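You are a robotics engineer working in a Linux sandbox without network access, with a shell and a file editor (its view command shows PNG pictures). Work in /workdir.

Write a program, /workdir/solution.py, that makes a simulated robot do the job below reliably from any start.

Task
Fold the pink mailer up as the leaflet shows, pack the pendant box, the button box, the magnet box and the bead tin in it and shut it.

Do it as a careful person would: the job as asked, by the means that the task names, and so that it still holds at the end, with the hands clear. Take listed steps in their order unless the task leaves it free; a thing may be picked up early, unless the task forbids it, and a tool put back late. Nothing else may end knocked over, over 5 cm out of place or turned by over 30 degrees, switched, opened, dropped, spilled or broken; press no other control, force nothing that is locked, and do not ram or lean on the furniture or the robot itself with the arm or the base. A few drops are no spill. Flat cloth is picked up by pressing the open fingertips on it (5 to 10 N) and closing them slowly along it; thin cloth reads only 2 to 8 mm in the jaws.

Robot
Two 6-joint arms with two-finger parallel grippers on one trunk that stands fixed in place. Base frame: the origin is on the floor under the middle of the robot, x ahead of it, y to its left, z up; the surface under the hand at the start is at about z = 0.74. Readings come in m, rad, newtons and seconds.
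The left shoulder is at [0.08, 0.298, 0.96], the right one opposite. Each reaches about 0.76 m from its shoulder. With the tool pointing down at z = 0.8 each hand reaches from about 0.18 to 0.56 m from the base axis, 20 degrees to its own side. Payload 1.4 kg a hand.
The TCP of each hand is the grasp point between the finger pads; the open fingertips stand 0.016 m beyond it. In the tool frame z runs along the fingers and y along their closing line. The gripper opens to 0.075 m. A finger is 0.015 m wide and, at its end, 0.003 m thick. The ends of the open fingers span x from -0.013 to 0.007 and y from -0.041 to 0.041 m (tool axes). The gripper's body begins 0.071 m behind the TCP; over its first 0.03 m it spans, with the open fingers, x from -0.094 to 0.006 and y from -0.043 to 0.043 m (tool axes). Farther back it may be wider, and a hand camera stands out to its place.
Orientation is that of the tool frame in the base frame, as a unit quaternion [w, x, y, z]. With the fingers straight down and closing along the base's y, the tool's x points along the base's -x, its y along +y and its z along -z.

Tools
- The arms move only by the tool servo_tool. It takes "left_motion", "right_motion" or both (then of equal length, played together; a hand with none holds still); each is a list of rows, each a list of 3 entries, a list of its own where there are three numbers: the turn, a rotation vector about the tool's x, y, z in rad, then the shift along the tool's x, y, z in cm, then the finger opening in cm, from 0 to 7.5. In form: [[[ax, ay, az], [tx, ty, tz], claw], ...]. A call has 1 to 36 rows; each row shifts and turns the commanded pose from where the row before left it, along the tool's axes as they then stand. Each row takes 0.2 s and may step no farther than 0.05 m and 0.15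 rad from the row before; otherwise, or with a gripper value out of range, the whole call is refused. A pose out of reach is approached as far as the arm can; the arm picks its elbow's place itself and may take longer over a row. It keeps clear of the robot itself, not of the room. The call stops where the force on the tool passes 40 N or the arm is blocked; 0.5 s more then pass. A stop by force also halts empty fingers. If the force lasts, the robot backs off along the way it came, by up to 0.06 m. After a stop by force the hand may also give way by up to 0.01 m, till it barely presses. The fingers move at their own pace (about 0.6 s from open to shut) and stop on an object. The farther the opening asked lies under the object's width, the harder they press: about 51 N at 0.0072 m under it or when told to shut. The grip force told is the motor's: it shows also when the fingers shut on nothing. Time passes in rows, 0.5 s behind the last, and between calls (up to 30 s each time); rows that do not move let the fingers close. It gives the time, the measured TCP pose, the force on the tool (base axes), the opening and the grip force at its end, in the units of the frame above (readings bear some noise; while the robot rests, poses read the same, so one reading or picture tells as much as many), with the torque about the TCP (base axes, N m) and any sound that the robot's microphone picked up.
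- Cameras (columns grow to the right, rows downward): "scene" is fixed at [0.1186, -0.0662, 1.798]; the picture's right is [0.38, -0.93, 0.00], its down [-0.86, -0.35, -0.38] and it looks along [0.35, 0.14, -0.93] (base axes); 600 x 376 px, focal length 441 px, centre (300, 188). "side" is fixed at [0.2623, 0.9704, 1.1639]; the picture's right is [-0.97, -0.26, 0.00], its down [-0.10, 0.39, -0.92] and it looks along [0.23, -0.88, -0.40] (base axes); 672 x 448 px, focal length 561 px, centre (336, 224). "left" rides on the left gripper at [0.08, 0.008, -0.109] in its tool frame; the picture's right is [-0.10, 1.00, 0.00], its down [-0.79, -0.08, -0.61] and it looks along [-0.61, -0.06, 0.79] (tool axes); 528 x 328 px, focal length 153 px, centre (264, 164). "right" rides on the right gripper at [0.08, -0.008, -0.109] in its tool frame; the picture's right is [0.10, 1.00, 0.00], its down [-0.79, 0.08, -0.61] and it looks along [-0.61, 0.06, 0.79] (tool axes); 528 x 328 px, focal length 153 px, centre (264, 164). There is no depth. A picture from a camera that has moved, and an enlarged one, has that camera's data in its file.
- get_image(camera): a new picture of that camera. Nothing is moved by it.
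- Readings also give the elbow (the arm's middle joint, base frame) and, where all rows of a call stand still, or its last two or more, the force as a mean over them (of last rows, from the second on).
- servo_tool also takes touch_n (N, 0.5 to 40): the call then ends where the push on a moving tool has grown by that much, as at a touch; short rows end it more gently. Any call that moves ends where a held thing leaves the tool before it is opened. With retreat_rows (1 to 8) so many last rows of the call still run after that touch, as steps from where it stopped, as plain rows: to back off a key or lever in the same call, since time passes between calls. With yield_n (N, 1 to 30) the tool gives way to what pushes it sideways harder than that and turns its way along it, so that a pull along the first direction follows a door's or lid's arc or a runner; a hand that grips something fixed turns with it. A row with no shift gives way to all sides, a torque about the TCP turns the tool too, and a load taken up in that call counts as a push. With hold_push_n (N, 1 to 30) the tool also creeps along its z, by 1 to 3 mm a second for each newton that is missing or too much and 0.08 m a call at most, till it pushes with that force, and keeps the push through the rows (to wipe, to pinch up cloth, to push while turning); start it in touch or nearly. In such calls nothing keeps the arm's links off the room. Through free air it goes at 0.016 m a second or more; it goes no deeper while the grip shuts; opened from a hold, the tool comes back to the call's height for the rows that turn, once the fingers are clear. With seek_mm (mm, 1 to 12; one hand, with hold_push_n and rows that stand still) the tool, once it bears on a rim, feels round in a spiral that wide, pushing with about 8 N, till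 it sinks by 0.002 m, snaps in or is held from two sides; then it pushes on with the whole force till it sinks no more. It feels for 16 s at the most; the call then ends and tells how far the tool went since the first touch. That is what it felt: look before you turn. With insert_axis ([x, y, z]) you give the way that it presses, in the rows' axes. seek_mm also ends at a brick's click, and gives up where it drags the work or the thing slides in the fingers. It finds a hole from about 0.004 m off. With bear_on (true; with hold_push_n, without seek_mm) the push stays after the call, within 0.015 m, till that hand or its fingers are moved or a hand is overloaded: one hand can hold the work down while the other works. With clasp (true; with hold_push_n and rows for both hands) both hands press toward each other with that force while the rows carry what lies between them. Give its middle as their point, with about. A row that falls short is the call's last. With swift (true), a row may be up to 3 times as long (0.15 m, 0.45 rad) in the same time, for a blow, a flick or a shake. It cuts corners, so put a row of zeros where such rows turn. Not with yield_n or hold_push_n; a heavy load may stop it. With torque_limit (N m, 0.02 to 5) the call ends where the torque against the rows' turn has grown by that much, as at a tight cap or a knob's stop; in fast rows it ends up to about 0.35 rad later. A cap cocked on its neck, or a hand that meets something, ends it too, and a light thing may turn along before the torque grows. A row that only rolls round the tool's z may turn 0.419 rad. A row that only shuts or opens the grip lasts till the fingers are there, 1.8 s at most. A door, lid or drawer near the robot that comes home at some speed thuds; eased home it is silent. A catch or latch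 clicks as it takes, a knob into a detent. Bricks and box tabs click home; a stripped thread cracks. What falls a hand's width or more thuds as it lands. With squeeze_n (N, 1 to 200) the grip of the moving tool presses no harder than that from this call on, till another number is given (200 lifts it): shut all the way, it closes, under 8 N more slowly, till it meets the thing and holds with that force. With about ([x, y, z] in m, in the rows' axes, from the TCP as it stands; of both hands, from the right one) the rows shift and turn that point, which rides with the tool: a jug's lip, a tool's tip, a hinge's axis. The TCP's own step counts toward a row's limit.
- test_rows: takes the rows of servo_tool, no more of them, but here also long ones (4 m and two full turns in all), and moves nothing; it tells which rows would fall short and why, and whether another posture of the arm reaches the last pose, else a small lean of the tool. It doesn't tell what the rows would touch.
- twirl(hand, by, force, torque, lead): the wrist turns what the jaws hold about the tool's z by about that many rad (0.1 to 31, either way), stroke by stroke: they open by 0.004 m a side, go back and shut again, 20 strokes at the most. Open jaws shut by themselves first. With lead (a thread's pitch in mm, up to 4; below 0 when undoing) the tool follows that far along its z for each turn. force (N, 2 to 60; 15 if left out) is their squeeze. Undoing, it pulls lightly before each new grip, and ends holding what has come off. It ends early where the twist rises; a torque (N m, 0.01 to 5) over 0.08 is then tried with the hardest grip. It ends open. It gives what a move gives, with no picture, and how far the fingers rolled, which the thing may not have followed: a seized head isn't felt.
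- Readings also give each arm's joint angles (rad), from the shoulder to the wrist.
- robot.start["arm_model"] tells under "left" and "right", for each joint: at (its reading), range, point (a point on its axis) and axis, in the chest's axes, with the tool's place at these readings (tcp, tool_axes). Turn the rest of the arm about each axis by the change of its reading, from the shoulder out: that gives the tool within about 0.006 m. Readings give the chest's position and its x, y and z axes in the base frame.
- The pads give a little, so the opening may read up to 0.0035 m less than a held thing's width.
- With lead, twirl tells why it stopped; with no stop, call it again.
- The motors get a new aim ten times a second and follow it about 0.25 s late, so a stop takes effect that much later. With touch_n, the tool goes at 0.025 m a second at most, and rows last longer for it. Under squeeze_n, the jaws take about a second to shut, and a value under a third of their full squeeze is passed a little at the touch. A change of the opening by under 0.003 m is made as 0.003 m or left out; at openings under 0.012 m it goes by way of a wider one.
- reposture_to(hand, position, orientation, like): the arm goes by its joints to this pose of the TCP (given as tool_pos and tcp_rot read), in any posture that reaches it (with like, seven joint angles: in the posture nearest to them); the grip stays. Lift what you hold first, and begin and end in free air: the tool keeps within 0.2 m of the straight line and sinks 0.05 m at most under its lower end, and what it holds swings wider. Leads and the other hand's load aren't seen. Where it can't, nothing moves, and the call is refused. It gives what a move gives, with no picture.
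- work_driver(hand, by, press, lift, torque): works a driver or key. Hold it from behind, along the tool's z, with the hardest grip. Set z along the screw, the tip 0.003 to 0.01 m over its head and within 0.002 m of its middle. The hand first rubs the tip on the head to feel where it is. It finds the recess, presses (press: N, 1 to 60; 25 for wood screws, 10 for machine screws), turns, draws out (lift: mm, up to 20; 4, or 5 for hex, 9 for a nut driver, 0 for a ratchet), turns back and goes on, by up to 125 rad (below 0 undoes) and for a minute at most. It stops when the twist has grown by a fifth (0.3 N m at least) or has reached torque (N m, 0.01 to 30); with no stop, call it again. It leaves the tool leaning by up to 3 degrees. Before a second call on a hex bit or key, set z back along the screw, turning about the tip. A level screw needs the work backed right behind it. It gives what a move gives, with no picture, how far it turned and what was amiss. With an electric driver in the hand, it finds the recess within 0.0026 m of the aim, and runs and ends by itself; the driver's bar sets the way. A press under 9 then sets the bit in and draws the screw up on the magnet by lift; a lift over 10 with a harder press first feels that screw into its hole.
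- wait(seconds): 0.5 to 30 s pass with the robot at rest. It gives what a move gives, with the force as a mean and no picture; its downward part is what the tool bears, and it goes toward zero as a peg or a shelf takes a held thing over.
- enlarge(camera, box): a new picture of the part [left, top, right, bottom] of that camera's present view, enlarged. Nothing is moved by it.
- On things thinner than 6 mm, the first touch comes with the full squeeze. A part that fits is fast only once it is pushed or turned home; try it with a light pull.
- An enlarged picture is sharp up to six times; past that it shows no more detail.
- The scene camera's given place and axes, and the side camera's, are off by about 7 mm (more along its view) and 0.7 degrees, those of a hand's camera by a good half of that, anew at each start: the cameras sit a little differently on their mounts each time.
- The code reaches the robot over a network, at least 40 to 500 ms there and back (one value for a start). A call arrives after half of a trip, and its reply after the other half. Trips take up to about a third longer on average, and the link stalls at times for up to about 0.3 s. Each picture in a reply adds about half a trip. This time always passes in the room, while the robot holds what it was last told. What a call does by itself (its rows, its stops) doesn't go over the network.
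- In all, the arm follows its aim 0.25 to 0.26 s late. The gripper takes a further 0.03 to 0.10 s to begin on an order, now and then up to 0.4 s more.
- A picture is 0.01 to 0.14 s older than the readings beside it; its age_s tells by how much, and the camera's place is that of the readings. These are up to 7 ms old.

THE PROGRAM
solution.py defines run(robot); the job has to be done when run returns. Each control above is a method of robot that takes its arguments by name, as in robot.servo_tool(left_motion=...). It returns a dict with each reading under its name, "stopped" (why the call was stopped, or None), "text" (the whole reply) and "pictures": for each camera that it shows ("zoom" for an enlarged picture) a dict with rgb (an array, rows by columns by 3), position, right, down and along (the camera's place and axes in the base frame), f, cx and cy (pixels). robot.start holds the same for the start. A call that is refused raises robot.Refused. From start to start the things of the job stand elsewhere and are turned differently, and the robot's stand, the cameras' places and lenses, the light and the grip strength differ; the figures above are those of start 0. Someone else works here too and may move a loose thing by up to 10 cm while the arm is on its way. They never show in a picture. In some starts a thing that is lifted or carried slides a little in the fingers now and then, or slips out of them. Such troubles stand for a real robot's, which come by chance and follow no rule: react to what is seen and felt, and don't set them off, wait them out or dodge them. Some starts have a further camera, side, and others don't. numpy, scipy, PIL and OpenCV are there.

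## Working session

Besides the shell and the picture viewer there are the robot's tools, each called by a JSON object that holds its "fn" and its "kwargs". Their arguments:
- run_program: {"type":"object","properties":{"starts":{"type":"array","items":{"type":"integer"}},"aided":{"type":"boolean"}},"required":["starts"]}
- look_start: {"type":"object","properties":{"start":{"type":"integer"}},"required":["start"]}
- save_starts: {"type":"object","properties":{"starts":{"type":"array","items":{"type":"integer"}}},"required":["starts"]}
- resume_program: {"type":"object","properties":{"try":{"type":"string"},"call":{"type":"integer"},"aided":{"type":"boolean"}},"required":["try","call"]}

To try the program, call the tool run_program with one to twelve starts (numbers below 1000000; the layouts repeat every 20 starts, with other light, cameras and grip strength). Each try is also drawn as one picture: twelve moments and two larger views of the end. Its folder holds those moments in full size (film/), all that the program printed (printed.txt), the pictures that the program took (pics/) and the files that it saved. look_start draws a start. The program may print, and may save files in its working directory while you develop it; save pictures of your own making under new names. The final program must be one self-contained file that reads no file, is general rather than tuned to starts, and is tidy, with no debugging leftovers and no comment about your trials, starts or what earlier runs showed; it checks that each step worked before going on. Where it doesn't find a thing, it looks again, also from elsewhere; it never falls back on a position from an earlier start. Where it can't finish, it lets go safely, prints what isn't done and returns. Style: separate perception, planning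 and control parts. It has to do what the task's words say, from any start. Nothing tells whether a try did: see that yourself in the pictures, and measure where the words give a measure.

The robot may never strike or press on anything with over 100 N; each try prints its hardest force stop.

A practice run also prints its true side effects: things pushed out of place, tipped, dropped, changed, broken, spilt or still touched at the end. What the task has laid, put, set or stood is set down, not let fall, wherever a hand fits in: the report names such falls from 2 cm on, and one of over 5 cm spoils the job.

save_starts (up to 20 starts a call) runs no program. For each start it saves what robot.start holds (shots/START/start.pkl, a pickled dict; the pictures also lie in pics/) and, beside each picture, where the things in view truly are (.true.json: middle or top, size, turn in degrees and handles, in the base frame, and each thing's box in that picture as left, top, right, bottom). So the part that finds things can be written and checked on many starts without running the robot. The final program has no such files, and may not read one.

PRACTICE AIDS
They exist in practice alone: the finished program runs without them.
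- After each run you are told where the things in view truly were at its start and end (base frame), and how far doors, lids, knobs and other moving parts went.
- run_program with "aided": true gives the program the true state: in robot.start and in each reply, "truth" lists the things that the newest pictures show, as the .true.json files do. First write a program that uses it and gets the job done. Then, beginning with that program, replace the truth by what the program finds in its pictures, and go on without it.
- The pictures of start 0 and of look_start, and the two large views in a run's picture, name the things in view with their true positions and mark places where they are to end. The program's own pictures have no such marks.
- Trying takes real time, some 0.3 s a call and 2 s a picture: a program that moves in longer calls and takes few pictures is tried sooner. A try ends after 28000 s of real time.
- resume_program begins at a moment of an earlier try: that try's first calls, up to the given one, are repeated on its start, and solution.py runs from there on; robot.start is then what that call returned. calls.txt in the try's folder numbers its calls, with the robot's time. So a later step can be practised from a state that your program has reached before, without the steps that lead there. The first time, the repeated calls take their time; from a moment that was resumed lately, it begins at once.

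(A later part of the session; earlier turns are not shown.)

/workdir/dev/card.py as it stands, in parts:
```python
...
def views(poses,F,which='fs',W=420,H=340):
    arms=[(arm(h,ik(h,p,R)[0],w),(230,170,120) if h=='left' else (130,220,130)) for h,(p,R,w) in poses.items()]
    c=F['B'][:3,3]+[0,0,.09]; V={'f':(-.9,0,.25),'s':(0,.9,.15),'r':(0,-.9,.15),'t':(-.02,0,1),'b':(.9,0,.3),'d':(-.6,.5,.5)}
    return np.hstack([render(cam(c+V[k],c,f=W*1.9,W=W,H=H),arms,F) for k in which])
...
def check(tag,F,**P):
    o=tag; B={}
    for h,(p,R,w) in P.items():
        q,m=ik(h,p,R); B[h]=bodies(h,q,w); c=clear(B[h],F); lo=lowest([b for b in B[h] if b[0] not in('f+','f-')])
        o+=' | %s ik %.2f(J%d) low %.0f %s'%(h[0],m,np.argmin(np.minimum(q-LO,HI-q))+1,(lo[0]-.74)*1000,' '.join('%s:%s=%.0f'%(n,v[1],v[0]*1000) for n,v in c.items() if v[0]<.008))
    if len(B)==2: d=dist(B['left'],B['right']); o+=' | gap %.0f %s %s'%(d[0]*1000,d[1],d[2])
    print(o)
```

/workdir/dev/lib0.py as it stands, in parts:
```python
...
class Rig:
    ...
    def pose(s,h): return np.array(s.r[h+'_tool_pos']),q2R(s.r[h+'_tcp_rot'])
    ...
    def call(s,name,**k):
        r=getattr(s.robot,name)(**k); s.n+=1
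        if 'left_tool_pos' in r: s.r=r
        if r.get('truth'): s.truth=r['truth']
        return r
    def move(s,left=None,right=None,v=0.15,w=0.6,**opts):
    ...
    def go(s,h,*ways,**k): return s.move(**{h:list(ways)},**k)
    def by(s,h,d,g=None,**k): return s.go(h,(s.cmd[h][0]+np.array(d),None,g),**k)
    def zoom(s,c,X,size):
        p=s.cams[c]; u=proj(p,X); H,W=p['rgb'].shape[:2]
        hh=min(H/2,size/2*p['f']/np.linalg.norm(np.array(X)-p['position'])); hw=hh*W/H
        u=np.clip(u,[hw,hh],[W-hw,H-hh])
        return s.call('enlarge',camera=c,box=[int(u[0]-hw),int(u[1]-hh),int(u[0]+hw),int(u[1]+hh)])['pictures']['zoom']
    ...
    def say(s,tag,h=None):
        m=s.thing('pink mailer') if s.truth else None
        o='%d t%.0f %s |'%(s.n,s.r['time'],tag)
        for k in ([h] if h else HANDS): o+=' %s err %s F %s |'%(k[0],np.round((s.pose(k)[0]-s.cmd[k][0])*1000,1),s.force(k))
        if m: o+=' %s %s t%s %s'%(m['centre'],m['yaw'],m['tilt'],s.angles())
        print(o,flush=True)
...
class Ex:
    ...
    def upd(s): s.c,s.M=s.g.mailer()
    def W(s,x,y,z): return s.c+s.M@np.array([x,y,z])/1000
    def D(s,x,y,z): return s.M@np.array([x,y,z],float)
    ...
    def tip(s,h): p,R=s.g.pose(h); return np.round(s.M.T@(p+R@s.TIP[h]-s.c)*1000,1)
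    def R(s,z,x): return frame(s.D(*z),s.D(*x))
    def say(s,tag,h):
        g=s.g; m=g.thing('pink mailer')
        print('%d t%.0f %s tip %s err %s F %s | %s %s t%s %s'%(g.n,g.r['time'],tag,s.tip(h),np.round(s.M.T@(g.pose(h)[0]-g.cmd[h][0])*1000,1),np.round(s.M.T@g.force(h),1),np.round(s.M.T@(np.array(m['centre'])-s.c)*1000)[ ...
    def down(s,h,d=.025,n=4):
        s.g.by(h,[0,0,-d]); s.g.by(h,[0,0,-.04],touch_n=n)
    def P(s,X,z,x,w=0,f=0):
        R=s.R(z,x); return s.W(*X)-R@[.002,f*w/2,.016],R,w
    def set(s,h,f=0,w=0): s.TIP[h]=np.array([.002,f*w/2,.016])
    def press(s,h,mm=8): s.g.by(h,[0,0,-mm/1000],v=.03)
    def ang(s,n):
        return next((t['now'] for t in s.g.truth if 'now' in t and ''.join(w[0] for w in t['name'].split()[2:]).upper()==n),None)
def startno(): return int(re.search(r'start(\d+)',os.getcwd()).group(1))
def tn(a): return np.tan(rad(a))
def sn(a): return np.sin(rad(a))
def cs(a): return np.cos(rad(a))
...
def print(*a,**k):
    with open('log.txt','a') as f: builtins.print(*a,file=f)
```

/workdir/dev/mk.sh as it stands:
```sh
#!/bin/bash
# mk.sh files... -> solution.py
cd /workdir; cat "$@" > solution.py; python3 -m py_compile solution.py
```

```bash
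cd /workdir; cat runs/020_start*/log.txt
```

```text
5 t9 touch tip [-256.1  -25.2    0.1] err [-1.1 -0.1  0. ] F [-0.3  0.7  2.6] | [0. 0.] -94.0 t0 
6 t11 press tip [ 38.4 -27.1   1.4] err [ 0.2 -2.2 13.2] F [11.6  1.8 30.2] | [0. 0.] -94.0 t0 
7 t12 edge tip [-238.1  -26.3   -0.6] err [-9.7 -1.3 -0.1] F [-3.2 -0.4  3.5] | [0. 0.] -94.0 t0 
8 t14 lift 5 tip [-237.9  -25.9   12.1] err [-9.5 -0.8 -2.6] F [-3.5  0.5 -1.3] | [0. 0.] -94.0 t0 LIW=1.6 LOW=2.6 LWT=1.8
9 t15 lift 12 tip [-235.2  -25.8   30.2] err [-8.5 -0.7 -3.2] F [-3.4 -0.  -1.2] | [0. 0.] -94.0 t0 LIW=5.5 LOW=5.2 LWT=5.8
10 t16 lift 20 tip [-229.3  -26.    51.1] err [-7.  -0.8 -3. ] F [-2.4 -0.4  0.3] | [0. 0.] -94.0 t0 LIW=9.3 LOW=9.4 LWT=9.9
11 t17 lift 30 tip [-214.1  -25.8   76.8] err [-2.  -0.7 -1.5] F [ 0.4  1.2 -1.1] | [0. 0.] -94.0 t0 LWT=-0.4
12 t19 lift 40 tip [-198.7  -24.8   99.9] err [-0.5  0.2 -0.5] F [ 0.   2.5 -0.9] | [0. 0.] -94.0 t0 LWT=-0.4
13 t20 lift 50 tip [-181.   -25.2  118.8] err [-0.3 -0.  -0.8] F [ 1.2 -2.5  0.1] | [0. 0.] -94.0 t0 LWT=-0.4
15 t22 off tip [-260.3  -22.8  120.4] err [0.2 2.2 0.8] F [-0.4 -0.3  0.8] | [0. 0.] -94.0 t0 
5 t7 touch tip [-256.5  -25.3    0.1] err [-1.4 -0.4  0. ] F [0.3 0.6 0.5] | [0. 0.] -94.0 t0 
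6 t8 press tip [ 39.2 -27.4   1.5] err [ 0.5 -1.8 13. ] F [11.5  1.2 30.6] | [0. 0.] -94.0 t0 
7 t10 edge tip [-237.5  -25.4   -1.1] err [-12.6  -0.7  -1.1] F [-5.2 -2.5  3.9] | [0. 0.] -94.0 t0 
8 t12 lift 50 tip [-179.5  -25.5  116.7] err [ 0.3 -0.6 -3. ] F [ 1.  -1.  -0.8] | [0. 0.] -94.0 t0 LIW=-1.5 LOW=0.8
10 t14 off tip [-259.7  -25.4  118.7] err [-0.1 -0.5 -0.9] F [ 1.1 -2.4 -0.7] | [0. 0.] -94.0 t0 LIW=-1.5 LOW=0.8
```

```bash
cd /workdir; cat > dev/e2.py <<'EOF'
def run(robot):
    var=startno()//20
    e=Ex(robot); g=e.g; Y=-25; w=.05
    Lp=lambda x,z,t: e.P((x,Y,z),(tn(t),0,-1),(0,-1,0),w,f)
    f=int(-np.sign(e.R((.1,0,-1),(0,-1,0))[:,1]@e.D(1,0,0))); e.set('left',f,w); t0=12
    g.move(right=[e.P((40,Y,45),(-.35,0,-1),(0,-1,0))],left=[Lp(-255,40,t0)],v=.2)
    e.down('right'); zr=g.pose('right')[0].copy(); Rr=g.cmd['right'][1]
    e.down('left'); z0=e.tip('left')[2]; e.say('touch','left')
    g.go('right',(zr-[0,0,.014],Rr),v=.04); e.say('press','right')
    k=[1,1.3][var%2]
    g.go('left',Lp(-252,z0-1.5,t0),Lp(-241.5+15*k,z0-1.5,t0),v=.04); e.say('edge','left')
    for x,z,px,pz in ((-240,14,15,2),(-236,32,15,1),(-228,50,14,-1),(-217,63,13,-2),(-204,73,11,-3),(-188,79,9,-3),(-172,82,7,-3)):
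        g.go('left',Lp(x+px*k,z0+z+pz*k,t0+z*.1),v=.08); e.say('lift %d'%z,'left')
    g.zoom('side',e.W(-150,0,50),.25)
    g.by('left',e.D(-.02,0,0.03),v=.1); e.say('off','left')
    if e.ang('LIW')<3: return
    g.by('right',[0,0,.05]); g.go('right',e.P((135,0,35),(-.2,0,-1),(0,-1,0))); e.down('right'); e.press('right',14)
    e.set('left')
    def Q(a,r=60): return e.P((-83-r*cs(a)-4*sn(a),0,max(4,1.5+r*sn(a)-4*cs(a))),(tn(np.interp(a,[10,40,90,130,170],[62,58,50,25,0])),0,-1),(0,-1,0),0)
    g.go('left',e.P((-265,0,100),(tn(62),0,-1),(0,-1,0)),e.P((-265,0,5),(tn(62),0,-1),(0,-1,0)),Q(2,115),Q(25,110),Q(45,100)); e.say('lifted','left')
    g.go('left',Q(40,60)); e.say('under','left')
    lo=40
    for a in (50,70,90,110,130,150,165):
        g.go('left',*[Q(b) for b in list(np.arange(lo,a,15))+[a]],v=.1); e.say('at %d'%a,'left')
        if a in(90,165): g.zoom('side',e.W(-80,0,50),.35)
        lo=max(5,(a-15)*.55-20); r=lambda b:np.interp(b,[15,45],[110,60])
        g.go('left',*[Q(b,r(b)) for b in list(np.arange(a,lo,-15))+[lo]],v=.1); e.say('   off','left')
    g.call('wait',seconds=20); e.say('wait','left')
EOF
dev/mk.sh dev/lib0.py dev/e2.py
```

```text
(no output)
```

{"fn": "run_program", "kwargs": {"starts": [16,36], "aided": true}}

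```text
start 16: the program ran to its end; ended at 94 s after 40 calls; force stops 0; side effects: order box right side is still touched; picture: runs/021_start16/film.png
truly, at the start (base frame, m): pink mailer middle [0.384, 0.004, 0.741], turned -94.0 degrees; pendant box middle [0.564, 0.199, 0.748], turned 64.0 degrees; pink mailer inside top [0.388, 0.003, 0.743], turned -94.0 degrees; button box middle [0.535, 0.317, 0.748], turned 130.0 degrees; magnet box middle [0.49, -0.245, 0.748], turned 169.0 degrees; bead tin middle [0.35, -0.351, 0.748], turned 58.0 degrees; pink mailer left inner wall middle [0.396, 0.208, 0.741], turned to 0.0 degrees (shut 90.0, open 0.0); pink mailer left wall top middle [0.394, 0.167, 0.741], turned to 0.0 degrees (shut 90.0, open 0.0); pink mailer right inner wall middle [0.371, -0.201, 0.741], turned to 0.0 degrees (shut 90.0, open 0.0); pink mailer left front ear middle [0.302, 0.112, 0.741], turned to -0.0 degrees (shut 90.0, open 0.0); pink mailer left outer wall middle [0.391, 0.125, 0.741], turned to -0.0 degrees (shut 90.0, open 0.0); pink mailer right wall top middle [0.374, -0.16, 0.741], turned to 0.0 degrees (shut 90.0, open 0.0)
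truly, at the end (base frame, m): pink mailer middle [0.381, -0.004, 0.741], turned -94.0 degrees; pendant box middle [0.564, 0.199, 0.748], turned 64.0 degrees; pink mailer inside top [0.385, -0.004, 0.743], turned -94.0 degrees; button box middle [0.542, 0.301, 0.748], turned 152.0 degrees; magnet box middle [0.49, -0.245, 0.748], turned 169.0 degrees; bead tin middle [0.35, -0.351, 0.748], turned 58.0 degrees; pink mailer right outer wall middle [0.373, -0.126, 0.741], turned to -0.1 degrees (shut 90.0, open 0.0); pink mailer right wall top middle [0.371, -0.168, 0.741], turned to 1.1 degrees (shut 90.0, open 0.0); pink mailer left wall top middle [0.388, 0.094, 0.821], turned to 13.0 degrees (shut 90.0, open 0.0); pink mailer left outer wall middle [0.388, 0.087, 0.779], turned to 78.5 degrees (shut 90.0, open 0.0); pink mailer right inner wall middle [0.368, -0.208, 0.742], turned to -0.0 degrees (shut 90.0, open 0.0); pink mailer left inner wall middle [0.387, 0.08, 0.858], turned to 21.3 degrees (shut 90.0, open 0.0); pink mailer right back ear middle [0.463, -0.113, 0.742], turned to 1.4 degrees (shut 90.0, open 0.0); pink mailer right front ear middle [0.286, -0.101, 0.742], turned to 1.3 degrees (shut 90.0, open 0.0); pink mailer left back ear middle [0.477, 0.093, 0.742], turned to 0.2 degrees (shut 90.0, open 0.0); pink mailer left front ear middle [0.3, 0.104, 0.742], turned to 0.2 degrees (shut 90.0, open 0.0)
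truly, parts that move: pink mailer left inner wall turns from 90 (shut) to 0 (open) degrees: 0 at the start, 0 to 51.7 on the way, 21.3 at the end; pink mailer left wall top turns from 90 (shut) to 0 (open) degrees: 0 at the start, 0 to 33.9 on the way, 13 at the end; pink mailer right inner wall turns from 90 (shut) to 0 (open) degrees: 0 at the start, 0 to 0 on the way, -0 at the end; pink mailer left front ear turns from 90 (shut) to 0 (open) degrees: -0 at the start, -0 to 0.2 on the way, 0.2 at the end; pink mailer left outer wall turns from 90 (shut) to 0 (open) degrees: -0 at the start, -0 to 141.7 on the way, 78.5 at the end; pink mailer right wall top turns from 90 (shut) to 0 (open) degrees: 0 at the start, 0 to 1.1 on the way, 1.1 at the end; pink mailer right outer wall turns from 90 (shut) to 0 (open) degrees: -0 at the start, -0.1 to 7.3 on the way, -0.1 at the end; pink mailer front wall turns from 90 (shut) to 0 (open) degrees: -0 at the start, -0 to -0 on the way, 0 at the end

start 36: the program ran to its end; ended at 84 s after 40 calls; force stops 0; side effects: order box right side is still touched; picture: runs/021_start36/film.png
truly, at the start (base frame, m): pink mailer middle [0.384, 0.004, 0.741], turned -94.0 degrees; pendant box middle [0.564, 0.199, 0.748], turned 64.0 degrees; pink mailer inside top [0.388, 0.003, 0.743], turned -94.0 degrees; button box middle [0.535, 0.317, 0.748], turned 130.0 degrees; magnet box middle [0.49, -0.245, 0.748], turned 169.0 degrees; bead tin middle [0.35, -0.351, 0.748], turned 58.0 degrees; pink mailer left front ear middle [0.302, 0.112, 0.741], turned to -0.0 degrees (shut 90.0, open 0.0); pink mailer right front ear middle [0.289, -0.094, 0.741], turned to -0.0 degrees (shut 90.0, open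 0.0); pink mailer right outer wall middle [0.376, -0.118, 0.741], turned to -0.0 degrees (shut 90.0, open 0.0); pink mailer right wall top middle [0.374, -0.16, 0.741], turned to 0.0 degrees (shut 90.0, open 0.0); pink mailer left outer wall middle [0.391, 0.125, 0.741], turned to -0.0 degrees (shut 90.0, open 0.0); pink mailer front wall middle [0.294, 0.009, 0.741], turned to -0.0 degrees (shut 90.0, open 0.0); pink mailer right inner wall middle [0.371, -0.201, 0.741], turned to 0.0 degrees (shut 90.0, open 0.0); pink mailer left wall top middle [0.394, 0.167, 0.741], turned to 0.0 degrees (shut 90.0, open 0.0); pink mailer left inner wall middle [0.396, 0.208, 0.741], turned to 0.0 degrees (shut 90.0, open 0.0); pink mailer right back ear middle [0.466, -0.104, 0.741], turned to 0.0 degrees (shut 90.0, open 0.0)
truly, at the end (base frame, m): pink mailer middle [0.382, -0.003, 0.742], turned -94.0 degrees; pendant box middle [0.564, 0.199, 0.748], turned 64.0 degrees; pink mailer inside top [0.386, -0.003, 0.743], turned -94.0 degrees; button box middle [0.542, 0.297, 0.748], turned 154.0 degrees; magnet box middle [0.49, -0.245, 0.748], turned 169.0 degrees; bead tin middle [0.35, -0.351, 0.748], turned 58.0 degrees; pink mailer right outer wall middle [0.374, -0.124, 0.741], turned to -0.1 degrees (shut 90.0, open 0.0); pink mailer right wall top middle [0.371, -0.166, 0.741], turned to 1.1 degrees (shut 90.0, open 0.0); pink mailer left wall top middle [0.389, 0.098, 0.82], turned to 7.8 degrees (shut 90.0, open 0.0); pink mailer left outer wall middle [0.389, 0.089, 0.779], turned to 76.9 degrees (shut 90.0, open 0.0); pink mailer right inner wall middle [0.368, -0.207, 0.742], turned to -0.0 degrees (shut 90.0, open 0.0); pink mailer left inner wall middle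 [0.388, 0.084, 0.858], turned to 27.8 degrees (shut 90.0, open 0.0); pink mailer right back ear middle [0.463, -0.111, 0.742], turned to 1.3 degrees (shut 90.0, open 0.0); pink mailer right front ear middle [0.287, -0.099, 0.742], turned to 1.3 degrees (shut 90.0, open 0.0); pink mailer left back ear middle [0.478, 0.094, 0.742], turned to 0.2 degrees (shut 90.0, open 0.0); pink mailer left front ear middle [0.301, 0.106, 0.742], turned to 0.2 degrees (shut 90.0, open 0.0)
truly, parts that move: pink mailer left front ear turns from 90 (shut) to 0 (open) degrees: -0 at the start, -0 to 0.2 on the way, 0.2 at the end; pink mailer right front ear turns from 90 (shut) to 0 (open) degrees: -0 at the start, -0 to 7.7 on the way, 1.3 at the end; pink mailer right outer wall turns from 90 (shut) to 0 (open) degrees: -0 at the start, -0.1 to 8.2 on the way, -0.1 at the end; pink mailer right wall top turns from 90 (shut) to 0 (open) degrees: 0 at the start, 0 to 1.1 on the way, 1.1 at the end; pink mailer left outer wall turns from 90 (shut) to 0 (open) degrees: -0 at the start, -0 to 141.7 on the way, 76.9 at the end; pink mailer front wall turns from 90 (shut) to 0 (open) degrees: -0 at the start, -0 to -0 on the way, 0 at the end; pink mailer right inner wall turns from 90 (shut) to 0 (open) degrees: 0 at the start, 0 to 0 on the way, -0 at the end; pink mailer left wall top turns from 90 (shut) to 0 (open) degrees: 0 at the start, 0 to 24 on the way, 7.8 at the end
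```

```bash
cd /workdir; cat runs/021_start*/log.txt
```

```text
5 t9 touch tip [-256.1  -25.2    0.1] err [-1.1 -0.1  0. ] F [-0.3  0.7  2.6] | [0. 0.] -94.0 t0 
6 t10 press tip [ 38.1 -26.2   3.1] err [-0.2 -1.4 10.9] F [ 9.7  1.  24.9] | [0. 0.] -94.0 t0 
7 t12 edge tip [-237.7  -25.8   -0.3] err [-10.2  -1.    0.1] F [-4.   1.1  3.5] | [0. 0.] -94.0 t0 
8 t14 lift 14 tip [-237.2  -25.2   14.8] err [-10.9  -0.3  -2.6] F [-4.   1.4 -1.3] | [0. 0.] -94.0 t0 LIW=2.3 LOW=2.9 LWT=2.5
9 t15 lift 32 tip [-233.7  -25.5   30.9] err [-11.3  -0.6  -3.5] F [-3.8  0.2 -0.3] | [0. 0.] -94.0 t0 LIW=7.4 LOW=3.7 LWT=7.7
10 t16 lift 50 tip [-226.8  -25.3   46.8] err [-11.5  -0.4  -3.5] F [-4.1  0.4  1.1] | [0. 0.] -94.0 t0 LIW=13.2 LOW=4.3 LWT=13.5
11 t17 lift 63 tip [-215.2  -25.1   59.1] err [-10.1  -0.2  -2.9] F [-2.8  2.   1.3] | [0. 0.] -94.0 t0 LIW=20.0 LOW=1.6 LWT=23.9
12 t18 lift 73 tip [-201.3  -25.2   68.3] err [-7.4 -0.2 -2.6] F [-2.7 -1.5  1.9] | [0. 0.] -94.0 t0 LIW=26.0 LWT=32.6
13 t19 lift 79 tip [-188.   -25.1   74.8] err [-7.9 -0.1 -2.2] F [-3.1  0.7  4.6] | [0. 0.] -94.0 t0 LIW=35.7 LWT=33.9
14 t20 lift 82 tip [-170.6  -25.3   79. ] err [-5.  -0.3 -0.5] F [-2.5 -0.8  5.1] | [0. 0.] -94.0 t0 LIW=51.5 LWT=32.0
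16 t22 off tip [-185.6  -25.2  107.4] err [-0.5 -0.1 -1.7] F [ 1.1  1.  -0.4] | [0. 0.] -94.0 t0 LIW=22.1 LWT=12.1
22 t33 lifted tip [-160.2    1.    63.8] err [-3.5  0.9 -5.3] F [-3.4  1.6 -1. ] | [0. 0.] -94.0 t7 LIW=33.8 LOW=16.6 LWT=24.3 RBE=6.0 RFE=6.1 ROW=6.5 RWT=0.9
23 t34 under tip [-142.2    1.    42.4] err [-10.7   0.8   5.5] F [-23.9   0.4  14.7] | [ 6. -1.] -94.0 t0 LIW=23.9 LOW=31.5 LWT=17.9 RBE=1.2 RFE=1.1 RWT=0.8
24 t36 at 50 tip [-142.3    0.9   37.5] err [-17.1   0.8  -6.5] F [-24.    1.   11.3] | [ 9. -1.] -94.0 t0 LIW=23.9 LOW=26.6 LWT=20.0 RBE=1.2 RFE=1.1 RWT=0.9
25 t38    off tip [-195.2    0.6    5.7] err [-2.1  0.6 -1.2] F [-0.  -1.2  1.4] | [ 9. -1.] -94.0 t0 LIW=23.6 LOW=13.1 LWT=14.6 RBE=1.3 RFE=1.3 RWT=1.1
26 t40 at 70 tip [-110.9    1.1   51.5] err [-3.4  1.1 -4.8] F [-2.1  1.7 -0.6] | [ 9. -1.] -94.0 t3 LIW=22.1 LOW=45.3 LWT=13.3 RBE=3.0 RFE=3.0 ROW=3.2 RWT=1.1
27 t43    off tip [-192.7    0.6   14.5] err [-0.7  0.6 -2.5] F [ 0.7 -1.4  1.3] | [ 9. -1.] -94.0 t0 LIW=21.8 LOW=18.8 LWT=13.3 RBE=1.4 RFE=1.4 RWT=1.1
28 t45 at 90 tip [-91.2  -0.3  56.3] err [-3.9 -0.3 -4.9] F [-2.   2.7 -2.5] | [10. -1.] -94.0 t7 LIW=21.4 LOW=52.8 LWT=13.1 RBE=6.7 RFE=6.8 ROW=7.3 RWT=1.1
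30 t48    off tip [-177.6   -1.    32.6] err [-0.3 -1.  -1.1] F [ 1.  -0.7 -0.1] | [ 9. -1.] -94.0 t0 LIW=21.4 LOW=23.1 LWT=13.0 RBE=1.4 RFE=1.4 RWT=1.1
31 t51 at 110 tip [-69.6   1.5  55. ] err [-3.2  1.4 -4. ] F [-1.5  0.2 -0.5] | [ 9. -1.] -94.0 t2 LIW=21.3 LOW=90.6 LWT=13.0 RBE=1.9 RFE=1.9 ROW=1.9 RWT=1.1
32 t54    off tip [-155.8   -0.1   39.6] err [-1.9 -0.1 -1.8] F [ 0.7 -1.6  0.4] | [ 9. -1.] -94.0 t0 LIW=21.3 LOW=42.3 LWT=13.0 RBE=1.4 RFE=1.4 RWT=1.1
33 t56 at 130 tip [-50.   -0.2  48.6] err [-2.3 -0.2 -1.3] F [-1.7 -1.4  0.4] | [ 9. -1.] -94.0 t0 LIW=21.3 LOW=114.1 LWT=13.0 RBE=1.4 RFE=1.4 RWT=1.1
34 t59    off tip [-133.     0.5   40.8] err [-1.4  0.5 -0.7] F [ 0.9 -0.1  0.8] | [ 9. -1.] -94.0 t0 LIW=21.3 LOW=55.4 LWT=13.0 RBE=1.4 RFE=1.4 RWT=1.1
35 t63 at 150 tip [-34.5   0.1  34. ] err [-1.4  0.2 -1. ] F [-1.6 -2.3  2.7] | [ 9. -1.] -94.0 t0 LIW=21.3 LOW=138.1 LWT=13.0 RBE=1.4 RFE=1.4 RWT=1.1
36 t66    off tip [-121.5    0.5   46.1] err [-0.1  0.5 -1.6] F [ 0.4 -1.4  0. ] | [ 9. -1.] -94.0 t0 LIW=21.3 LOW=70.3 LWT=13.0 RBE=1.4 RFE=1.4 RWT=1.1
37 t69 at 165 tip [-31.3  -0.9  29.4] err [-5.  -0.8  8.5] F [-2.6 -0.2 16. ] | [ 9. -1.] -94.0 t0 LIW=21.3 LOW=141.7 LWT=13.0 RBE=1.4 RFE=1.4 RWT=1.1
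39 t73    off tip [-115.5    0.3   51.7] err [-1.2  0.1 -1.1] F [ 0.6 -1.5  1.5] | [ 9. -1.] -94.0 t0 LIW=21.3 LOW=78.5 LWT=13.0 RBE=1.4 RFE=1.4 RWT=1.1
40 t94 wait tip [-115.4    0.5   51.7] err [-1.1  0.4 -1.1] F [ 0.7 -0.4 -0.3] | [ 8. -2.] -94.0 t0 LIW=21.3 LOW=78.5 LWT=13.0 RBE=1.4 RFE=1.3 RWT=1.1
5 t7 touch tip [-256.4  -24.5   -0.1] err [-1.3  0.5  0. ] F [0.1 1.2 2.4] | [0. 0.] -94.0 t0 
6 t8 press tip [ 38.3 -26.7   3.4] err [ 0.1 -1.4 11.1] F [ 9.2  1.  24.5] | [0. 0.] -94.0 t0 
7 t9 edge tip [-237.2  -24.4   -0.6] err [-13.9   0.3  -0.4] F [-5.9 -1.4  4.9] | [0. 0.] -94.0 t0 
8 t10 lift 14 tip [-236.4  -24.    14.2] err [-14.3   0.7  -4. ] F [-4.5  1.1 -1.3] | [0. 0.] -94.0 t0 LIW=2.9 LOW=2.1 LWT=3.1
9 t11 lift 32 tip [-232.8  -24.2   30.7] err [-14.8   0.5  -4. ] F [-5.5 -1.7  0.9] | [0. 0.] -94.0 t0 LIW=8.9 LOW=2.3 LWT=9.1
10 t12 lift 50 tip [-225.8  -24.3   45.8] err [-14.4   0.5  -4.3] F [-3.9  0.2 -0.2] | [0. 0.] -94.0 t0 LIW=14.9 LOW=2.4 LWT=15.2
11 t13 lift 63 tip [-214.   -24.1   57.6] err [-12.4   0.5  -3.9] F [-4.6  0.4  1.8] | [0. 0.] -94.0 t0 LIW=22.8 LWT=23.7
12 t14 lift 73 tip [-202.4  -24.3   66.8] err [-11.3   0.5  -3.4] F [-3.3  1.2  2.9] | [0. 0.] -94.0 t0 LIW=33.7 LWT=24.0
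13 t15 lift 79 tip [-187.9  -24.2   73.9] err [-10.2   0.6  -2.2] F [-3.6  0.1  5. ] | [0. 0.] -94.0 t0 LIW=47.7 LWT=22.5
14 t16 lift 82 tip [-167.8  -24.1   77.9] err [-4.3  0.7 -0.5] F [-1.  -1.8  3.6] | [0. 0.] -94.0 t0 LIW=66.8 LWT=19.3
16 t17 off tip [-184.6  -24.7  106.5] err [-1.5  0.3 -1.6] F [ 0.9 -0.3 -1.9] | [0. 0.] -94.0 t0 LIW=30.3 LWT=7.1
22 t27 lifted tip [-160.6    1.3   65.2] err [-3.9  1.2 -3.8] F [-2.8  1.4 -0.5] | [0. 0.] -94.0 t4 LIW=51.8 LOW=17.3 LWT=17.4 RBE=3.7 RFE=3.7 ROW=3.9 RWT=1.0
23 t28 under tip [-146.4    1.8   37.1] err [-14.5   1.7   0.6] F [-23.8  -0.7  12.8] | [ 6. -1.] -94.0 t0 LIW=31.0 LOW=27.9 LWT=7.8 RBE=1.1 RFE=1.1 RWT=0.9
24 t29 at 50 tip [-147.5    2.7   30.8] err [-21.8   2.5 -12.7] F [-22.8  -0.3   8.6] | [ 8. -0.] -94.0 t0 LIW=31.1 LOW=21.5 LWT=14.3 RBE=1.1 RFE=1.1 RWT=1.0
25 t31    off tip [-195.5    1.5    5.9] err [-2.5  1.4 -1. ] F [ 1.8 -1.4  1.2] | [ 8. -0.] -94.0 t0 LIW=30.8 LOW=12.6 LWT=9.0 RBE=1.4 RFE=1.4 RWT=1.1
26 t33 at 70 tip [-111.3    1.1   51.4] err [-3.8  1.1 -4.9] F [-1.8  0.8 -0.9] | [ 8. -0.] -94.0 t4 LIW=28.8 LOW=44.8 LWT=8.0 RBE=3.4 RFE=3.4 ROW=3.6 RWT=1.1
27 t35    off tip [-194.7    1.1   15. ] err [-2.6  1.  -1.9] F [ 0.8 -1.6  1. ] | [ 8. -0.] -94.0 t0 LIW=28.4 LOW=18.4 LWT=8.0 RBE=1.4 RFE=1.4 RWT=1.1
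28 t37 at 90 tip [-93.    1.1  55.3] err [-5.7  1.  -5.9] F [-2.5  2.5 -2.1] | [ 8. -1.] -94.0 t8 LIW=28.1 LOW=48.5 LWT=7.8 RBE=7.5 RFE=7.6 ROW=8.2 RWT=1.1
30 t40    off tip [-179.8    0.8   32.3] err [-2.5  0.8 -1.3] F [ 0.8 -1.4  0.9] | [ 8. -0.] -94.0 t0 LIW=27.9 LOW=20.6 LWT=7.8 RBE=1.4 RFE=1.4 RWT=1.1
31 t42 at 110 tip [-72.9   2.   53.1] err [-6.3  1.8 -5.8] F [-2.7 -1.8 -0.9] | [ 8. -1.] -94.0 t6 LIW=27.8 LOW=83.1 LWT=7.8 RBE=5.3 RFE=5.4 ROW=5.7 RWT=1.1
32 t45    off tip [-156.8    1.1   39.9] err [-2.9  1.  -1.4] F [ 1.5 -0.1  0.9] | [ 7. -2.] -94.0 t0 LIW=27.8 LOW=37.6 LWT=7.8 RBE=1.4 RFE=1.3 RWT=1.1
33 t48 at 130 tip [-52.1   0.9  47.5] err [-4.4  0.8 -2.4] F [-0.5 -0.2 -0.6] | [ 7. -2.] -94.0 t0 LIW=27.8 LOW=114.1 LWT=7.8 RBE=1.4 RFE=1.3 RWT=1.1
34 t50    off tip [-134.1    0.9   39.9] err [-2.4  0.8 -1.6] F [ 0.9 -1.2  2.6] | [ 7. -2.] -94.0 t0 LIW=27.8 LOW=54.9 LWT=7.8 RBE=1.4 RFE=1.3 RWT=1.1
35 t53 at 150 tip [-35.7   0.8  34.1] err [-2.6  0.8 -0.9] F [-0.7  0.5  2. ] | [ 7. -2.] -94.0 t0 LIW=27.8 LOW=138.2 LWT=7.8 RBE=1.4 RFE=1.3 RWT=1.1
36 t56    off tip [-123.4    1.2   45.8] err [-1.9  1.1 -1.8] F [ 0.5 -1.9  1.4] | [ 7. -2.] -94.0 t0 LIW=27.8 LOW=69.5 LWT=7.8 RBE=1.4 RFE=1.3 RWT=1.1
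37 t60 at 165 tip [-32.9   0.2  29.1] err [-6.6  0.2  8.2] F [-4.  -0.2 18.8] | [ 7. -2.] -94.0 t0 LIW=27.8 LOW=141.7 LWT=7.8 RBE=1.4 RFE=1.3 RWT=1.1
39 t63    off tip [-116.4    2.1   51.1] err [-2.   2.  -1.6] F [ 0.3 -2.7  1.1] | [ 7. -2.] -94.0 t0 LIW=27.8 LOW=76.9 LWT=7.8 RBE=1.4 RFE=1.3 RWT=1.1
40 t84 wait tip [-116.6    1.9   50.8] err [-2.2  1.8 -1.9] F [ 0.1 -0.5 -0.1] | [ 7. -2.] -94.0 t0 LIW=27.8 LOW=76.9 LWT=7.8 RBE=1.3 RFE=1.3 RWT=1.1
```

```bash
cd /workdir
sed -n 28,42p runs/021_start16/calls.txt | cut -c1-100
cat > dev/e2.py <<'EOF'
def run(robot):
    e=Ex(robot); g=e.g
    def Q(a,r=60): return e.P((-83-r*cs(a)-4*sn(a),0,max(4,1.5+r*sn(a)-4*cs(a))),(tn(np.interp(a,[10,40,90,130,170],[62,58,50,25,0])),0,-1),(0,-1,0),0)
    def cyc(a,t,lo=35):
        g.go('left',*[Q(b) for b in list(np.arange(lo,a,15))+[a]],v=.15,w=.7); e.say('at %d'%a,'left')
        if t: g.call('wait',seconds=t); e.say('  waited %d'%t,'left')
        g.go('left',*[Q(b,70) for b in list(np.arange(a,lo,-15))+[lo]],v=.15,w=.7); e.say('   off','left')
    cyc(105,0); cyc(105,0); cyc(105,3); cyc(105,10); cyc(105,30); cyc(130,0); cyc(130,10)
EOF
dev/mk.sh dev/lib0.py dev/e2.py
```

```text
28 45.2 s servo_tool
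29 45.5 s enlarge
30 48.1 s servo_tool
31 50.8 s servo_tool
32 53.5 s servo_tool
33 56.5 s servo_tool
34 59.3 s servo_tool
35 62.7 s servo_tool
36 66.0 s servo_tool
37 69.4 s servo_tool
38 69.7 s enlarge
39 73.4 s servo_tool
40 94.2 s wait
```

{"fn": "resume_program", "kwargs": {"try": "021_start16", "call": 32, "aided": true}}

```text
start 16: the program ran to its end; ended at 143 s after 18 calls; force stops 0; side effects: order box right side is still touched; picture: runs/022_start16/film.png
truly, at the start (base frame, m): pink mailer middle [0.384, 0.004, 0.741], turned -94.0 degrees; pendant box middle [0.564, 0.199, 0.748], turned 64.0 degrees; pink mailer inside top [0.388, 0.003, 0.743], turned -94.0 degrees; button box middle [0.535, 0.317, 0.748], turned 130.0 degrees; magnet box middle [0.49, -0.245, 0.748], turned 169.0 degrees; bead tin middle [0.35, -0.351, 0.748], turned 58.0 degrees; pink mailer left inner wall middle [0.396, 0.208, 0.741], turned to 0.0 degrees (shut 90.0, open 0.0); pink mailer left wall top middle [0.394, 0.167, 0.741], turned to 0.0 degrees (shut 90.0, open 0.0); pink mailer right inner wall middle [0.371, -0.201, 0.741], turned to 0.0 degrees (shut 90.0, open 0.0); pink mailer left front ear middle [0.302, 0.112, 0.741], turned to -0.0 degrees (shut 90.0, open 0.0); pink mailer left outer wall middle [0.391, 0.125, 0.741], turned to -0.0 degrees (shut 90.0, open 0.0); pink mailer right wall top middle [0.374, -0.16, 0.741], turned to 0.0 degrees (shut 90.0, open 0.0)
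truly, at the end (base frame, m): pink mailer middle [0.381, -0.003, 0.742], turned -94.0 degrees; pendant box middle [0.564, 0.199, 0.748], turned 64.0 degrees; pink mailer inside top [0.385, -0.004, 0.743], turned -94.0 degrees; button box middle [0.542, 0.301, 0.748], turned 152.0 degrees; magnet box middle [0.49, -0.245, 0.748], turned 169.0 degrees; bead tin middle [0.35, -0.351, 0.748], turned 58.0 degrees; pink mailer right outer wall middle [0.373, -0.125, 0.741], turned to -0.1 degrees (shut 90.0, open 0.0); pink mailer right wall top middle [0.37, -0.167, 0.741], turned to 1.1 degrees (shut 90.0, open 0.0); pink mailer left wall top middle [0.388, 0.101, 0.819], turned to 13.0 degrees (shut 90.0, open 0.0); pink mailer left outer wall middle [0.388, 0.091, 0.779], turned to 73.9 degrees (shut 90.0, open 0.0); pink mailer right inner wall middle [0.368, -0.208, 0.742], turned to -0.0 degrees (shut 90.0, open 0.0); pink mailer left inner wall middle [0.388, 0.09, 0.858], turned to 21.3 degrees (shut 90.0, open 0.0); pink mailer right back ear middle [0.463, -0.112, 0.742], turned to 1.3 degrees (shut 90.0, open 0.0); pink mailer right front ear middle [0.286, -0.1, 0.742], turned to 1.3 degrees (shut 90.0, open 0.0); pink mailer left back ear middle [0.476, 0.093, 0.742], turned to 0.2 degrees (shut 90.0, open 0.0); pink mailer left front ear middle [0.3, 0.105, 0.742], turned to 0.2 degrees (shut 90.0, open 0.0)
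truly, parts that move: pink mailer left inner wall turns from 90 (shut) to 0 (open) degrees: 0 at the start, 0 to 51.7 on the way, 21.3 at the end; pink mailer left wall top turns from 90 (shut) to 0 (open) degrees: 0 at the start, 0 to 33.9 on the way, 13 at the end; pink mailer right inner wall turns from 90 (shut) to 0 (open) degrees: 0 at the start, 0 to 0 on the way, -0 at the end; pink mailer left front ear turns from 90 (shut) to 0 (open) degrees: -0 at the start, -0 to 0.2 on the way, 0.2 at the end; pink mailer left outer wall turns from 90 (shut) to 0 (open) degrees: -0 at the start, -0 to 126.3 on the way, 73.9 at the end; pink mailer right wall top turns from 90 (shut) to 0 (open) degrees: 0 at the start, 0 to 1.1 on the way, 1.1 at the end; pink mailer right outer wall turns from 90 (shut) to 0 (open) degrees: -0 at the start, -0.1 to 7.3 on the way, -0.1 at the end; pink mailer front wall turns from 90 (shut) to 0 (open) degrees: -0 at the start, -0 to -0 on the way, 0 at the end
```

```bash
cd /workdir; cut -c1-200 runs/022_start*/log.txt | sed 's/R.E=[0-9.]* //g; s/err.*F /F /'
```

```text
1 t56 at 105 tip [-72.6  -0.5  59.3] F [-1.3 -1.4  0.4] | [0. 0.] -94.0 t1 LIW=21.3 LOW=98.6 LWT=13.0 ROW=0.7 RWT=1.1
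2 t58    off tip [-141.5    1.5   39.3] F [ 1.4 -1.2  0.6] | [0. 0.] -94.0 t0 LIW=21.3 LOW=47.8 LWT=13.0 RWT=1.1
3 t60 at 105 tip [-72.5  -0.3  58.7] F [-0.6  0.3 -0.7] | [0. 0.] -94.0 t0 LIW=21.3 LOW=99.0 LWT=13.0 ROW=0.4 RWT=1.1
4 t62    off tip [-143.1    0.    38.6] F [ 1.3 -2.8  1.1] | [0. 0.] -94.0 t0 LIW=21.3 LOW=50.4 LWT=13.0 RWT=1.1
5 t64 at 105 tip [-71.9   0.3  59.5] F [-0.9 -0.6 -0.3] | [0. 0.] -94.0 t0 LIW=21.3 LOW=99.6 LWT=13.0 RWT=1.1
6 t68   waited 3 tip [-71.5   0.   59.4] F [-1.8  2.6 -0.5] | [0. 0.] -94.0 t0 LIW=21.3 LOW=99.7 LWT=13.0 RWT=1.1
7 t71    off tip [-141.3   -0.4   38.6] F [-0.  -2.5  1.4] | [0. 0.] -94.0 t0 LIW=21.3 LOW=55.1 LWT=13.0 RWT=1.1
8 t73 at 105 tip [-71.7  -0.4  60.7] F [-0.1  1.5 -1.9] | [0. 0.] -94.0 t0 LIW=21.3 LOW=99.7 LWT=13.0 RWT=1.1
9 t84   waited 10 tip [-71.2  -0.5  60.7] F [-1.3  1.2 -0.3] | [-1. -0.] -94.0 t0 LIW=21.3 LOW=100.2 LWT=13.0 RWT=1.1
10 t86    off tip [-141.5    0.8   39.4] F [ 0.2 -1.8  0.4] | [-1. -0.] -94.0 t0 LIW=21.3 LOW=56.4 LWT=13.0 RWT=1.1
11 t88 at 105 tip [-71.7  -0.7  60. ] F [-0.4  0.4  0.9] | [-1. -0.] -94.0 t0 LIW=21.3 LOW=100.4 LWT=13.0 RWT=1.1
12 t119   waited 30 tip [-71.7  -0.1  61. ] F [-0.4  0.9 -0.2] | [-1. -1.] -94.0 t0 LIW=21.3 LOW=100.5 LWT=13.0 RWT=1.1
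13 t121    off tip [-141.6    1.1   38.4] F [-0.2 -1.1  2.1] | [-1. -1.] -94.0 t0 LIW=21.3 LOW=56.7 LWT=13.0 RWT=1.1
14 t124 at 130 tip [-48.1   0.3  51.4] F [-0.8 -1.1  1. ] | [-1. -1.] -94.0 t0 LIW=21.3 LOW=123.9 LWT=13.0 RWT=1.1
15 t127    off tip [-141.9    0.8   38.2] F [ 0.2 -1.5  0.3] | [-1. -1.] -94.0 t0 LIW=21.3 LOW=63.6 LWT=13.0 RWT=1.1
16 t130 at 130 tip [-45.6   0.6  51.5] F [ 1.1  3.7 -0.7] | [-1. -1.] -94.0 t0 LIW=21.3 LOW=126.2 LWT=13.0 RWT=1.1
17 t140   waited 10 tip [-45.8   0.3  51.2] F [-0.5  1.3  0. ] | [-2. -1.] -94.0 t0 LIW=21.3 LOW=126.3 LWT=13.0 RWT=1.1
18 t143    off tip [-141.     0.9   39.5] F [ 0.2 -0.1  0.3] | [-2. -1.] -94.0 t0 LIW=21.3 LOW=73.9 LWT=13.0 RWT=1.1
```

```bash
cd /workdir
cat > dev/e2.py <<'EOF'
def run(robot):
    var=startno()//20
    e=Ex(robot); g=e.g; X=-24; w=.06
    Lp=lambda y,z,t: e.P((X,y,z),(0,tn(t),-1),(-1,0,0),w,-1); e.set('left',-1,w)
    g.move(right=[e.P((-5,35,45),(-.35,0,-1),(0,-1,0))],left=[Lp(-140,40,14)],v=.2)
    e.down('right'); zr=g.pose('right')[0].copy(); Rr=g.cmd['right'][1]
    for t0,push in [[(14,14),(14,20),(18,20),(18,28)],[(18,14),(14,28),(22,20),(11,20)]][var%2]:
        print('try',t0,push); e.upd()
        g.go('right',(zr,Rr)); g.go('left',Lp(-138,30,t0)); e.down('left',.018); z0=e.tip('left')[2]; e.say('touch','left')
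        g.go('right',(zr-[0,0,.016],Rr),v=.04)
        g.go('left',Lp(-137,z0-.7,t0),Lp(-126,z0-1,t0),v=.04); e.say('meet','left')
        g.go('left',Lp(-128.8+push,z0-1-push*.1,t0),v=.04); e.say('edge','left')
        for a in (2,4,7,12,20,32,48):
            r=77-push*(1-a/160)
            g.go('left',Lp(-51.5-r*cs(a),z0+1+(77-(77-r)*.25)*sn(a),t0),v=.08); e.say('lift %d'%a,'left')
            if a==4: g.zoom('side',e.W(X,-128,5),.03)
            if (e.ang('FW') or 0)<1.5 and a>5: break
        g.by('left',e.D(0,-.06,0.01),v=.1); e.say('off','left')
        if e.ang('FW')>8: break
EOF
dev/mk.sh dev/lib0.py dev/e2.py
```

```text
(no output)
```

{"fn": "run_program", "kwargs": {"starts": [16,36], "aided": true}}

```text
start 16: the program ran to its end; ended at 71 s after 58 calls; force stops 0; side effects: order box is still touched; picture: runs/023_start16/film.png
truly, at the start (base frame, m): pink mailer middle [0.384, 0.004, 0.741], turned -94.0 degrees; pendant box middle [0.564, 0.199, 0.748], turned 64.0 degrees; pink mailer inside top [0.388, 0.003, 0.743], turned -94.0 degrees; button box middle [0.535, 0.317, 0.748], turned 130.0 degrees; magnet box middle [0.49, -0.245, 0.748], turned 169.0 degrees; bead tin middle [0.35, -0.351, 0.748], turned 58.0 degrees; pink mailer left inner wall middle [0.396, 0.208, 0.741], turned to 0.0 degrees (shut 90.0, open 0.0); pink mailer left wall top middle [0.394, 0.167, 0.741], turned to 0.0 degrees (shut 90.0, open 0.0); pink mailer right inner wall middle [0.371, -0.201, 0.741], turned to 0.0 degrees (shut 90.0, open 0.0); pink mailer left front ear middle [0.302, 0.112, 0.741], turned to -0.0 degrees (shut 90.0, open 0.0); pink mailer left outer wall middle [0.391, 0.125, 0.741], turned to -0.0 degrees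 (shut 90.0, open 0.0); pink mailer right wall top middle [0.374, -0.16, 0.741], turned to 0.0 degrees (shut 90.0, open 0.0)
truly, at the end (base frame, m): pink mailer middle [0.391, 0.015, 0.741], turned -96.0 degrees; pendant box middle [0.564, 0.199, 0.748], turned 64.0 degrees; pink mailer inside top [0.395, 0.015, 0.743], turned -96.0 degrees; button box middle [0.535, 0.317, 0.748], turned 130.0 degrees; magnet box middle [0.49, -0.245, 0.748], turned 169.0 degrees; bead tin middle [0.35, -0.351, 0.748], turned 58.0 degrees; pink mailer back wall middle [0.481, 0.005, 0.741], turned to 0.0 degrees (shut 90.0, open 0.0); pink mailer front wall middle [0.302, 0.025, 0.742], turned to 0.0 degrees (shut 90.0, open 0.0); pink mailer left front ear middle [0.314, 0.127, 0.742], turned to 0.0 degrees (shut 90.0, open 0.0); pink mailer right back ear middle [0.468, -0.097, 0.742], turned to 0.0 degrees (shut 90.0, open 0.0); pink mailer left back ear middle [0.49, 0.108, 0.742], turned to 0.1 degrees (shut 90.0, open 0.0); pink mailer right outer wall middle [0.378, -0.106, 0.742], turned to 0.0 degrees (shut 90.0, open 0.0); pink mailer left outer wall middle [0.404, 0.136, 0.742], turned to 0.0 degrees (shut 90.0, open 0.0); pink mailer right front ear middle [0.292, -0.078, 0.742], turned to 0.0 degrees (shut 90.0, open 0.0); pink mailer lid middle [0.569, -0.004, 0.741], turned to -0.0 degrees (shut 90.0, open 0.0); pink mailer right wall top middle [0.373, -0.148, 0.742], turned to -0.1 degrees (shut 90.0, open 0.0)
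truly, parts that move: pink mailer left inner wall turns from 90 (shut) to 0 (open) degrees: 0 at the start, 0 to 0 on the way, 0 at the end; pink mailer left wall top turns from 90 (shut) to 0 (open) degrees: 0 at the start, 0 to 0 on the way, -0 at the end; pink mailer right inner wall turns from 90 (shut) to 0 (open) degrees: 0 at the start, 0 to 0 on the way, 0 at the end; pink mailer left front ear turns from 90 (shut) to 0 (open) degrees: -0 at the start, -0 to -0 on the way, 0 at the end; pink mailer left outer wall turns from 90 (shut) to 0 (open) degrees: -0 at the start, -0 to 0.1 on the way, 0 at the end; pink mailer right wall top turns from 90 (shut) to 0 (open) degrees: 0 at the start, -0.1 to 0 on the way, -0.1 at the end; pink mailer front wall turns from 90 (shut) to 0 (open) degrees: -0 at the start, -0 to 9.6 on the way, 0 at the end; pink mailer back wall turns from 90 (shut) to 0 (open) degrees: -0 at the start, -0 to 0.2 on the way, 0 at the end

start 36: the program ran to its end; ended at 62 s after 63 calls; force stops 0; side effects: order box is still touched; picture: runs/023_start36/film.png
truly, at the start (base frame, m): pink mailer middle [0.384, 0.004, 0.741], turned -94.0 degrees; pendant box middle [0.564, 0.199, 0.748], turned 64.0 degrees; pink mailer inside top [0.388, 0.003, 0.743], turned -94.0 degrees; button box middle [0.535, 0.317, 0.748], turned 130.0 degrees; magnet box middle [0.49, -0.245, 0.748], turned 169.0 degrees; bead tin middle [0.35, -0.351, 0.748], turned 58.0 degrees; pink mailer left front ear middle [0.302, 0.112, 0.741], turned to -0.0 degrees (shut 90.0, open 0.0); pink mailer right front ear middle [0.289, -0.094, 0.741], turned to -0.0 degrees (shut 90.0, open 0.0); pink mailer right outer wall middle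 [0.376, -0.118, 0.741], turned to -0.0 degrees (shut 90.0, open 0.0); pink mailer right wall top middle [0.374, -0.16, 0.741], turned to 0.0 degrees (shut 90.0, open 0.0); pink mailer left outer wall middle [0.391, 0.125, 0.741], turned to -0.0 degrees (shut 90.0, open 0.0); pink mailer front wall middle [0.294, 0.009, 0.741], turned to -0.0 degrees (shut 90.0, open 0.0); pink mailer right inner wall middle [0.371, -0.201, 0.741], turned to 0.0 degrees (shut 90.0, open 0.0); pink mailer left wall top middle [0.394, 0.167, 0.741], turned to 0.0 degrees (shut 90.0, open 0.0); pink mailer left inner wall middle [0.396, 0.208, 0.741], turned to 0.0 degrees (shut 90.0, open 0.0); pink mailer right back ear middle [0.466, -0.104, 0.741], turned to 0.0 degrees (shut 90.0, open 0.0)
truly, at the end (base frame, m): pink mailer middle [0.389, 0.028, 0.741], turned -101.0 degrees; pendant box middle [0.564, 0.199, 0.748], turned 64.0 degrees; pink mailer inside top [0.393, 0.027, 0.743], turned -101.0 degrees; button box middle [0.535, 0.317, 0.748], turned 130.0 degrees; magnet box middle [0.49, -0.245, 0.748], turned 169.0 degrees; bead tin middle [0.35, -0.351, 0.748], turned 58.0 degrees; pink mailer front wall middle [0.301, 0.045, 0.748], turned to 9.4 degrees (shut 90.0, open 0.0); pink mailer back wall middle [0.477, 0.011, 0.741], turned to 0.0 degrees (shut 90.0, open 0.0); pink mailer right outer wall middle [0.365, -0.092, 0.742], turned to 0.4 degrees (shut 90.0, open 0.0); pink mailer left front ear middle [0.322, 0.146, 0.748], turned to -0.0 degrees (shut 90.0, open 0.0); pink mailer right front ear middle [0.282, -0.056, 0.748], turned to -0.0 degrees (shut 90.0, open 0.0); pink mailer right back ear middle [0.456, -0.09, 0.742], turned to 0.1 degrees (shut 90.0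, open 0.0); pink mailer left outer wall middle [0.412, 0.148, 0.742], turned to 0.0 degrees (shut 90.0, open 0.0); pink mailer right wall top middle [0.357, -0.133, 0.742], turned to -0.0 degrees (shut 90.0, open 0.0); pink mailer left back ear middle [0.495, 0.112, 0.742], turned to 0.1 degrees (shut 90.0, open 0.0); pink mailer lid middle [0.564, -0.006, 0.742], turned to 0.0 degrees (shut 90.0, open 0.0)
truly, parts that move: pink mailer left front ear turns from 90 (shut) to 0 (open) degrees: -0 at the start, -0 to -0 on the way, -0 at the end; pink mailer right front ear turns from 90 (shut) to 0 (open) degrees: -0 at the start, -0 to -0 on the way, -0 at the end; pink mailer right outer wall turns from 90 (shut) to 0 (open) degrees: -0 at the start, -0 to 0.5 on the way, 0.4 at the end; pink mailer right wall top turns from 90 (shut) to 0 (open) degrees: 0 at the start, -0.1 to 0 on the way, -0 at the end; pink mailer left outer wall turns from 90 (shut) to 0 (open) degrees: -0 at the start, -0 to 0.3 on the way, 0 at the end; pink mailer front wall turns from 90 (shut) to 0 (open) degrees: -0 at the start, -0 to 28.9 on the way, 9.4 at the end; pink mailer right inner wall turns from 90 (shut) to 0 (open) degrees: 0 at the start, 0 to 0 on the way, 0 at the end; pink mailer left wall top turns from 90 (shut) to 0 (open) degrees: 0 at the start, 0 to 0 on the way, -0 at the end
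```

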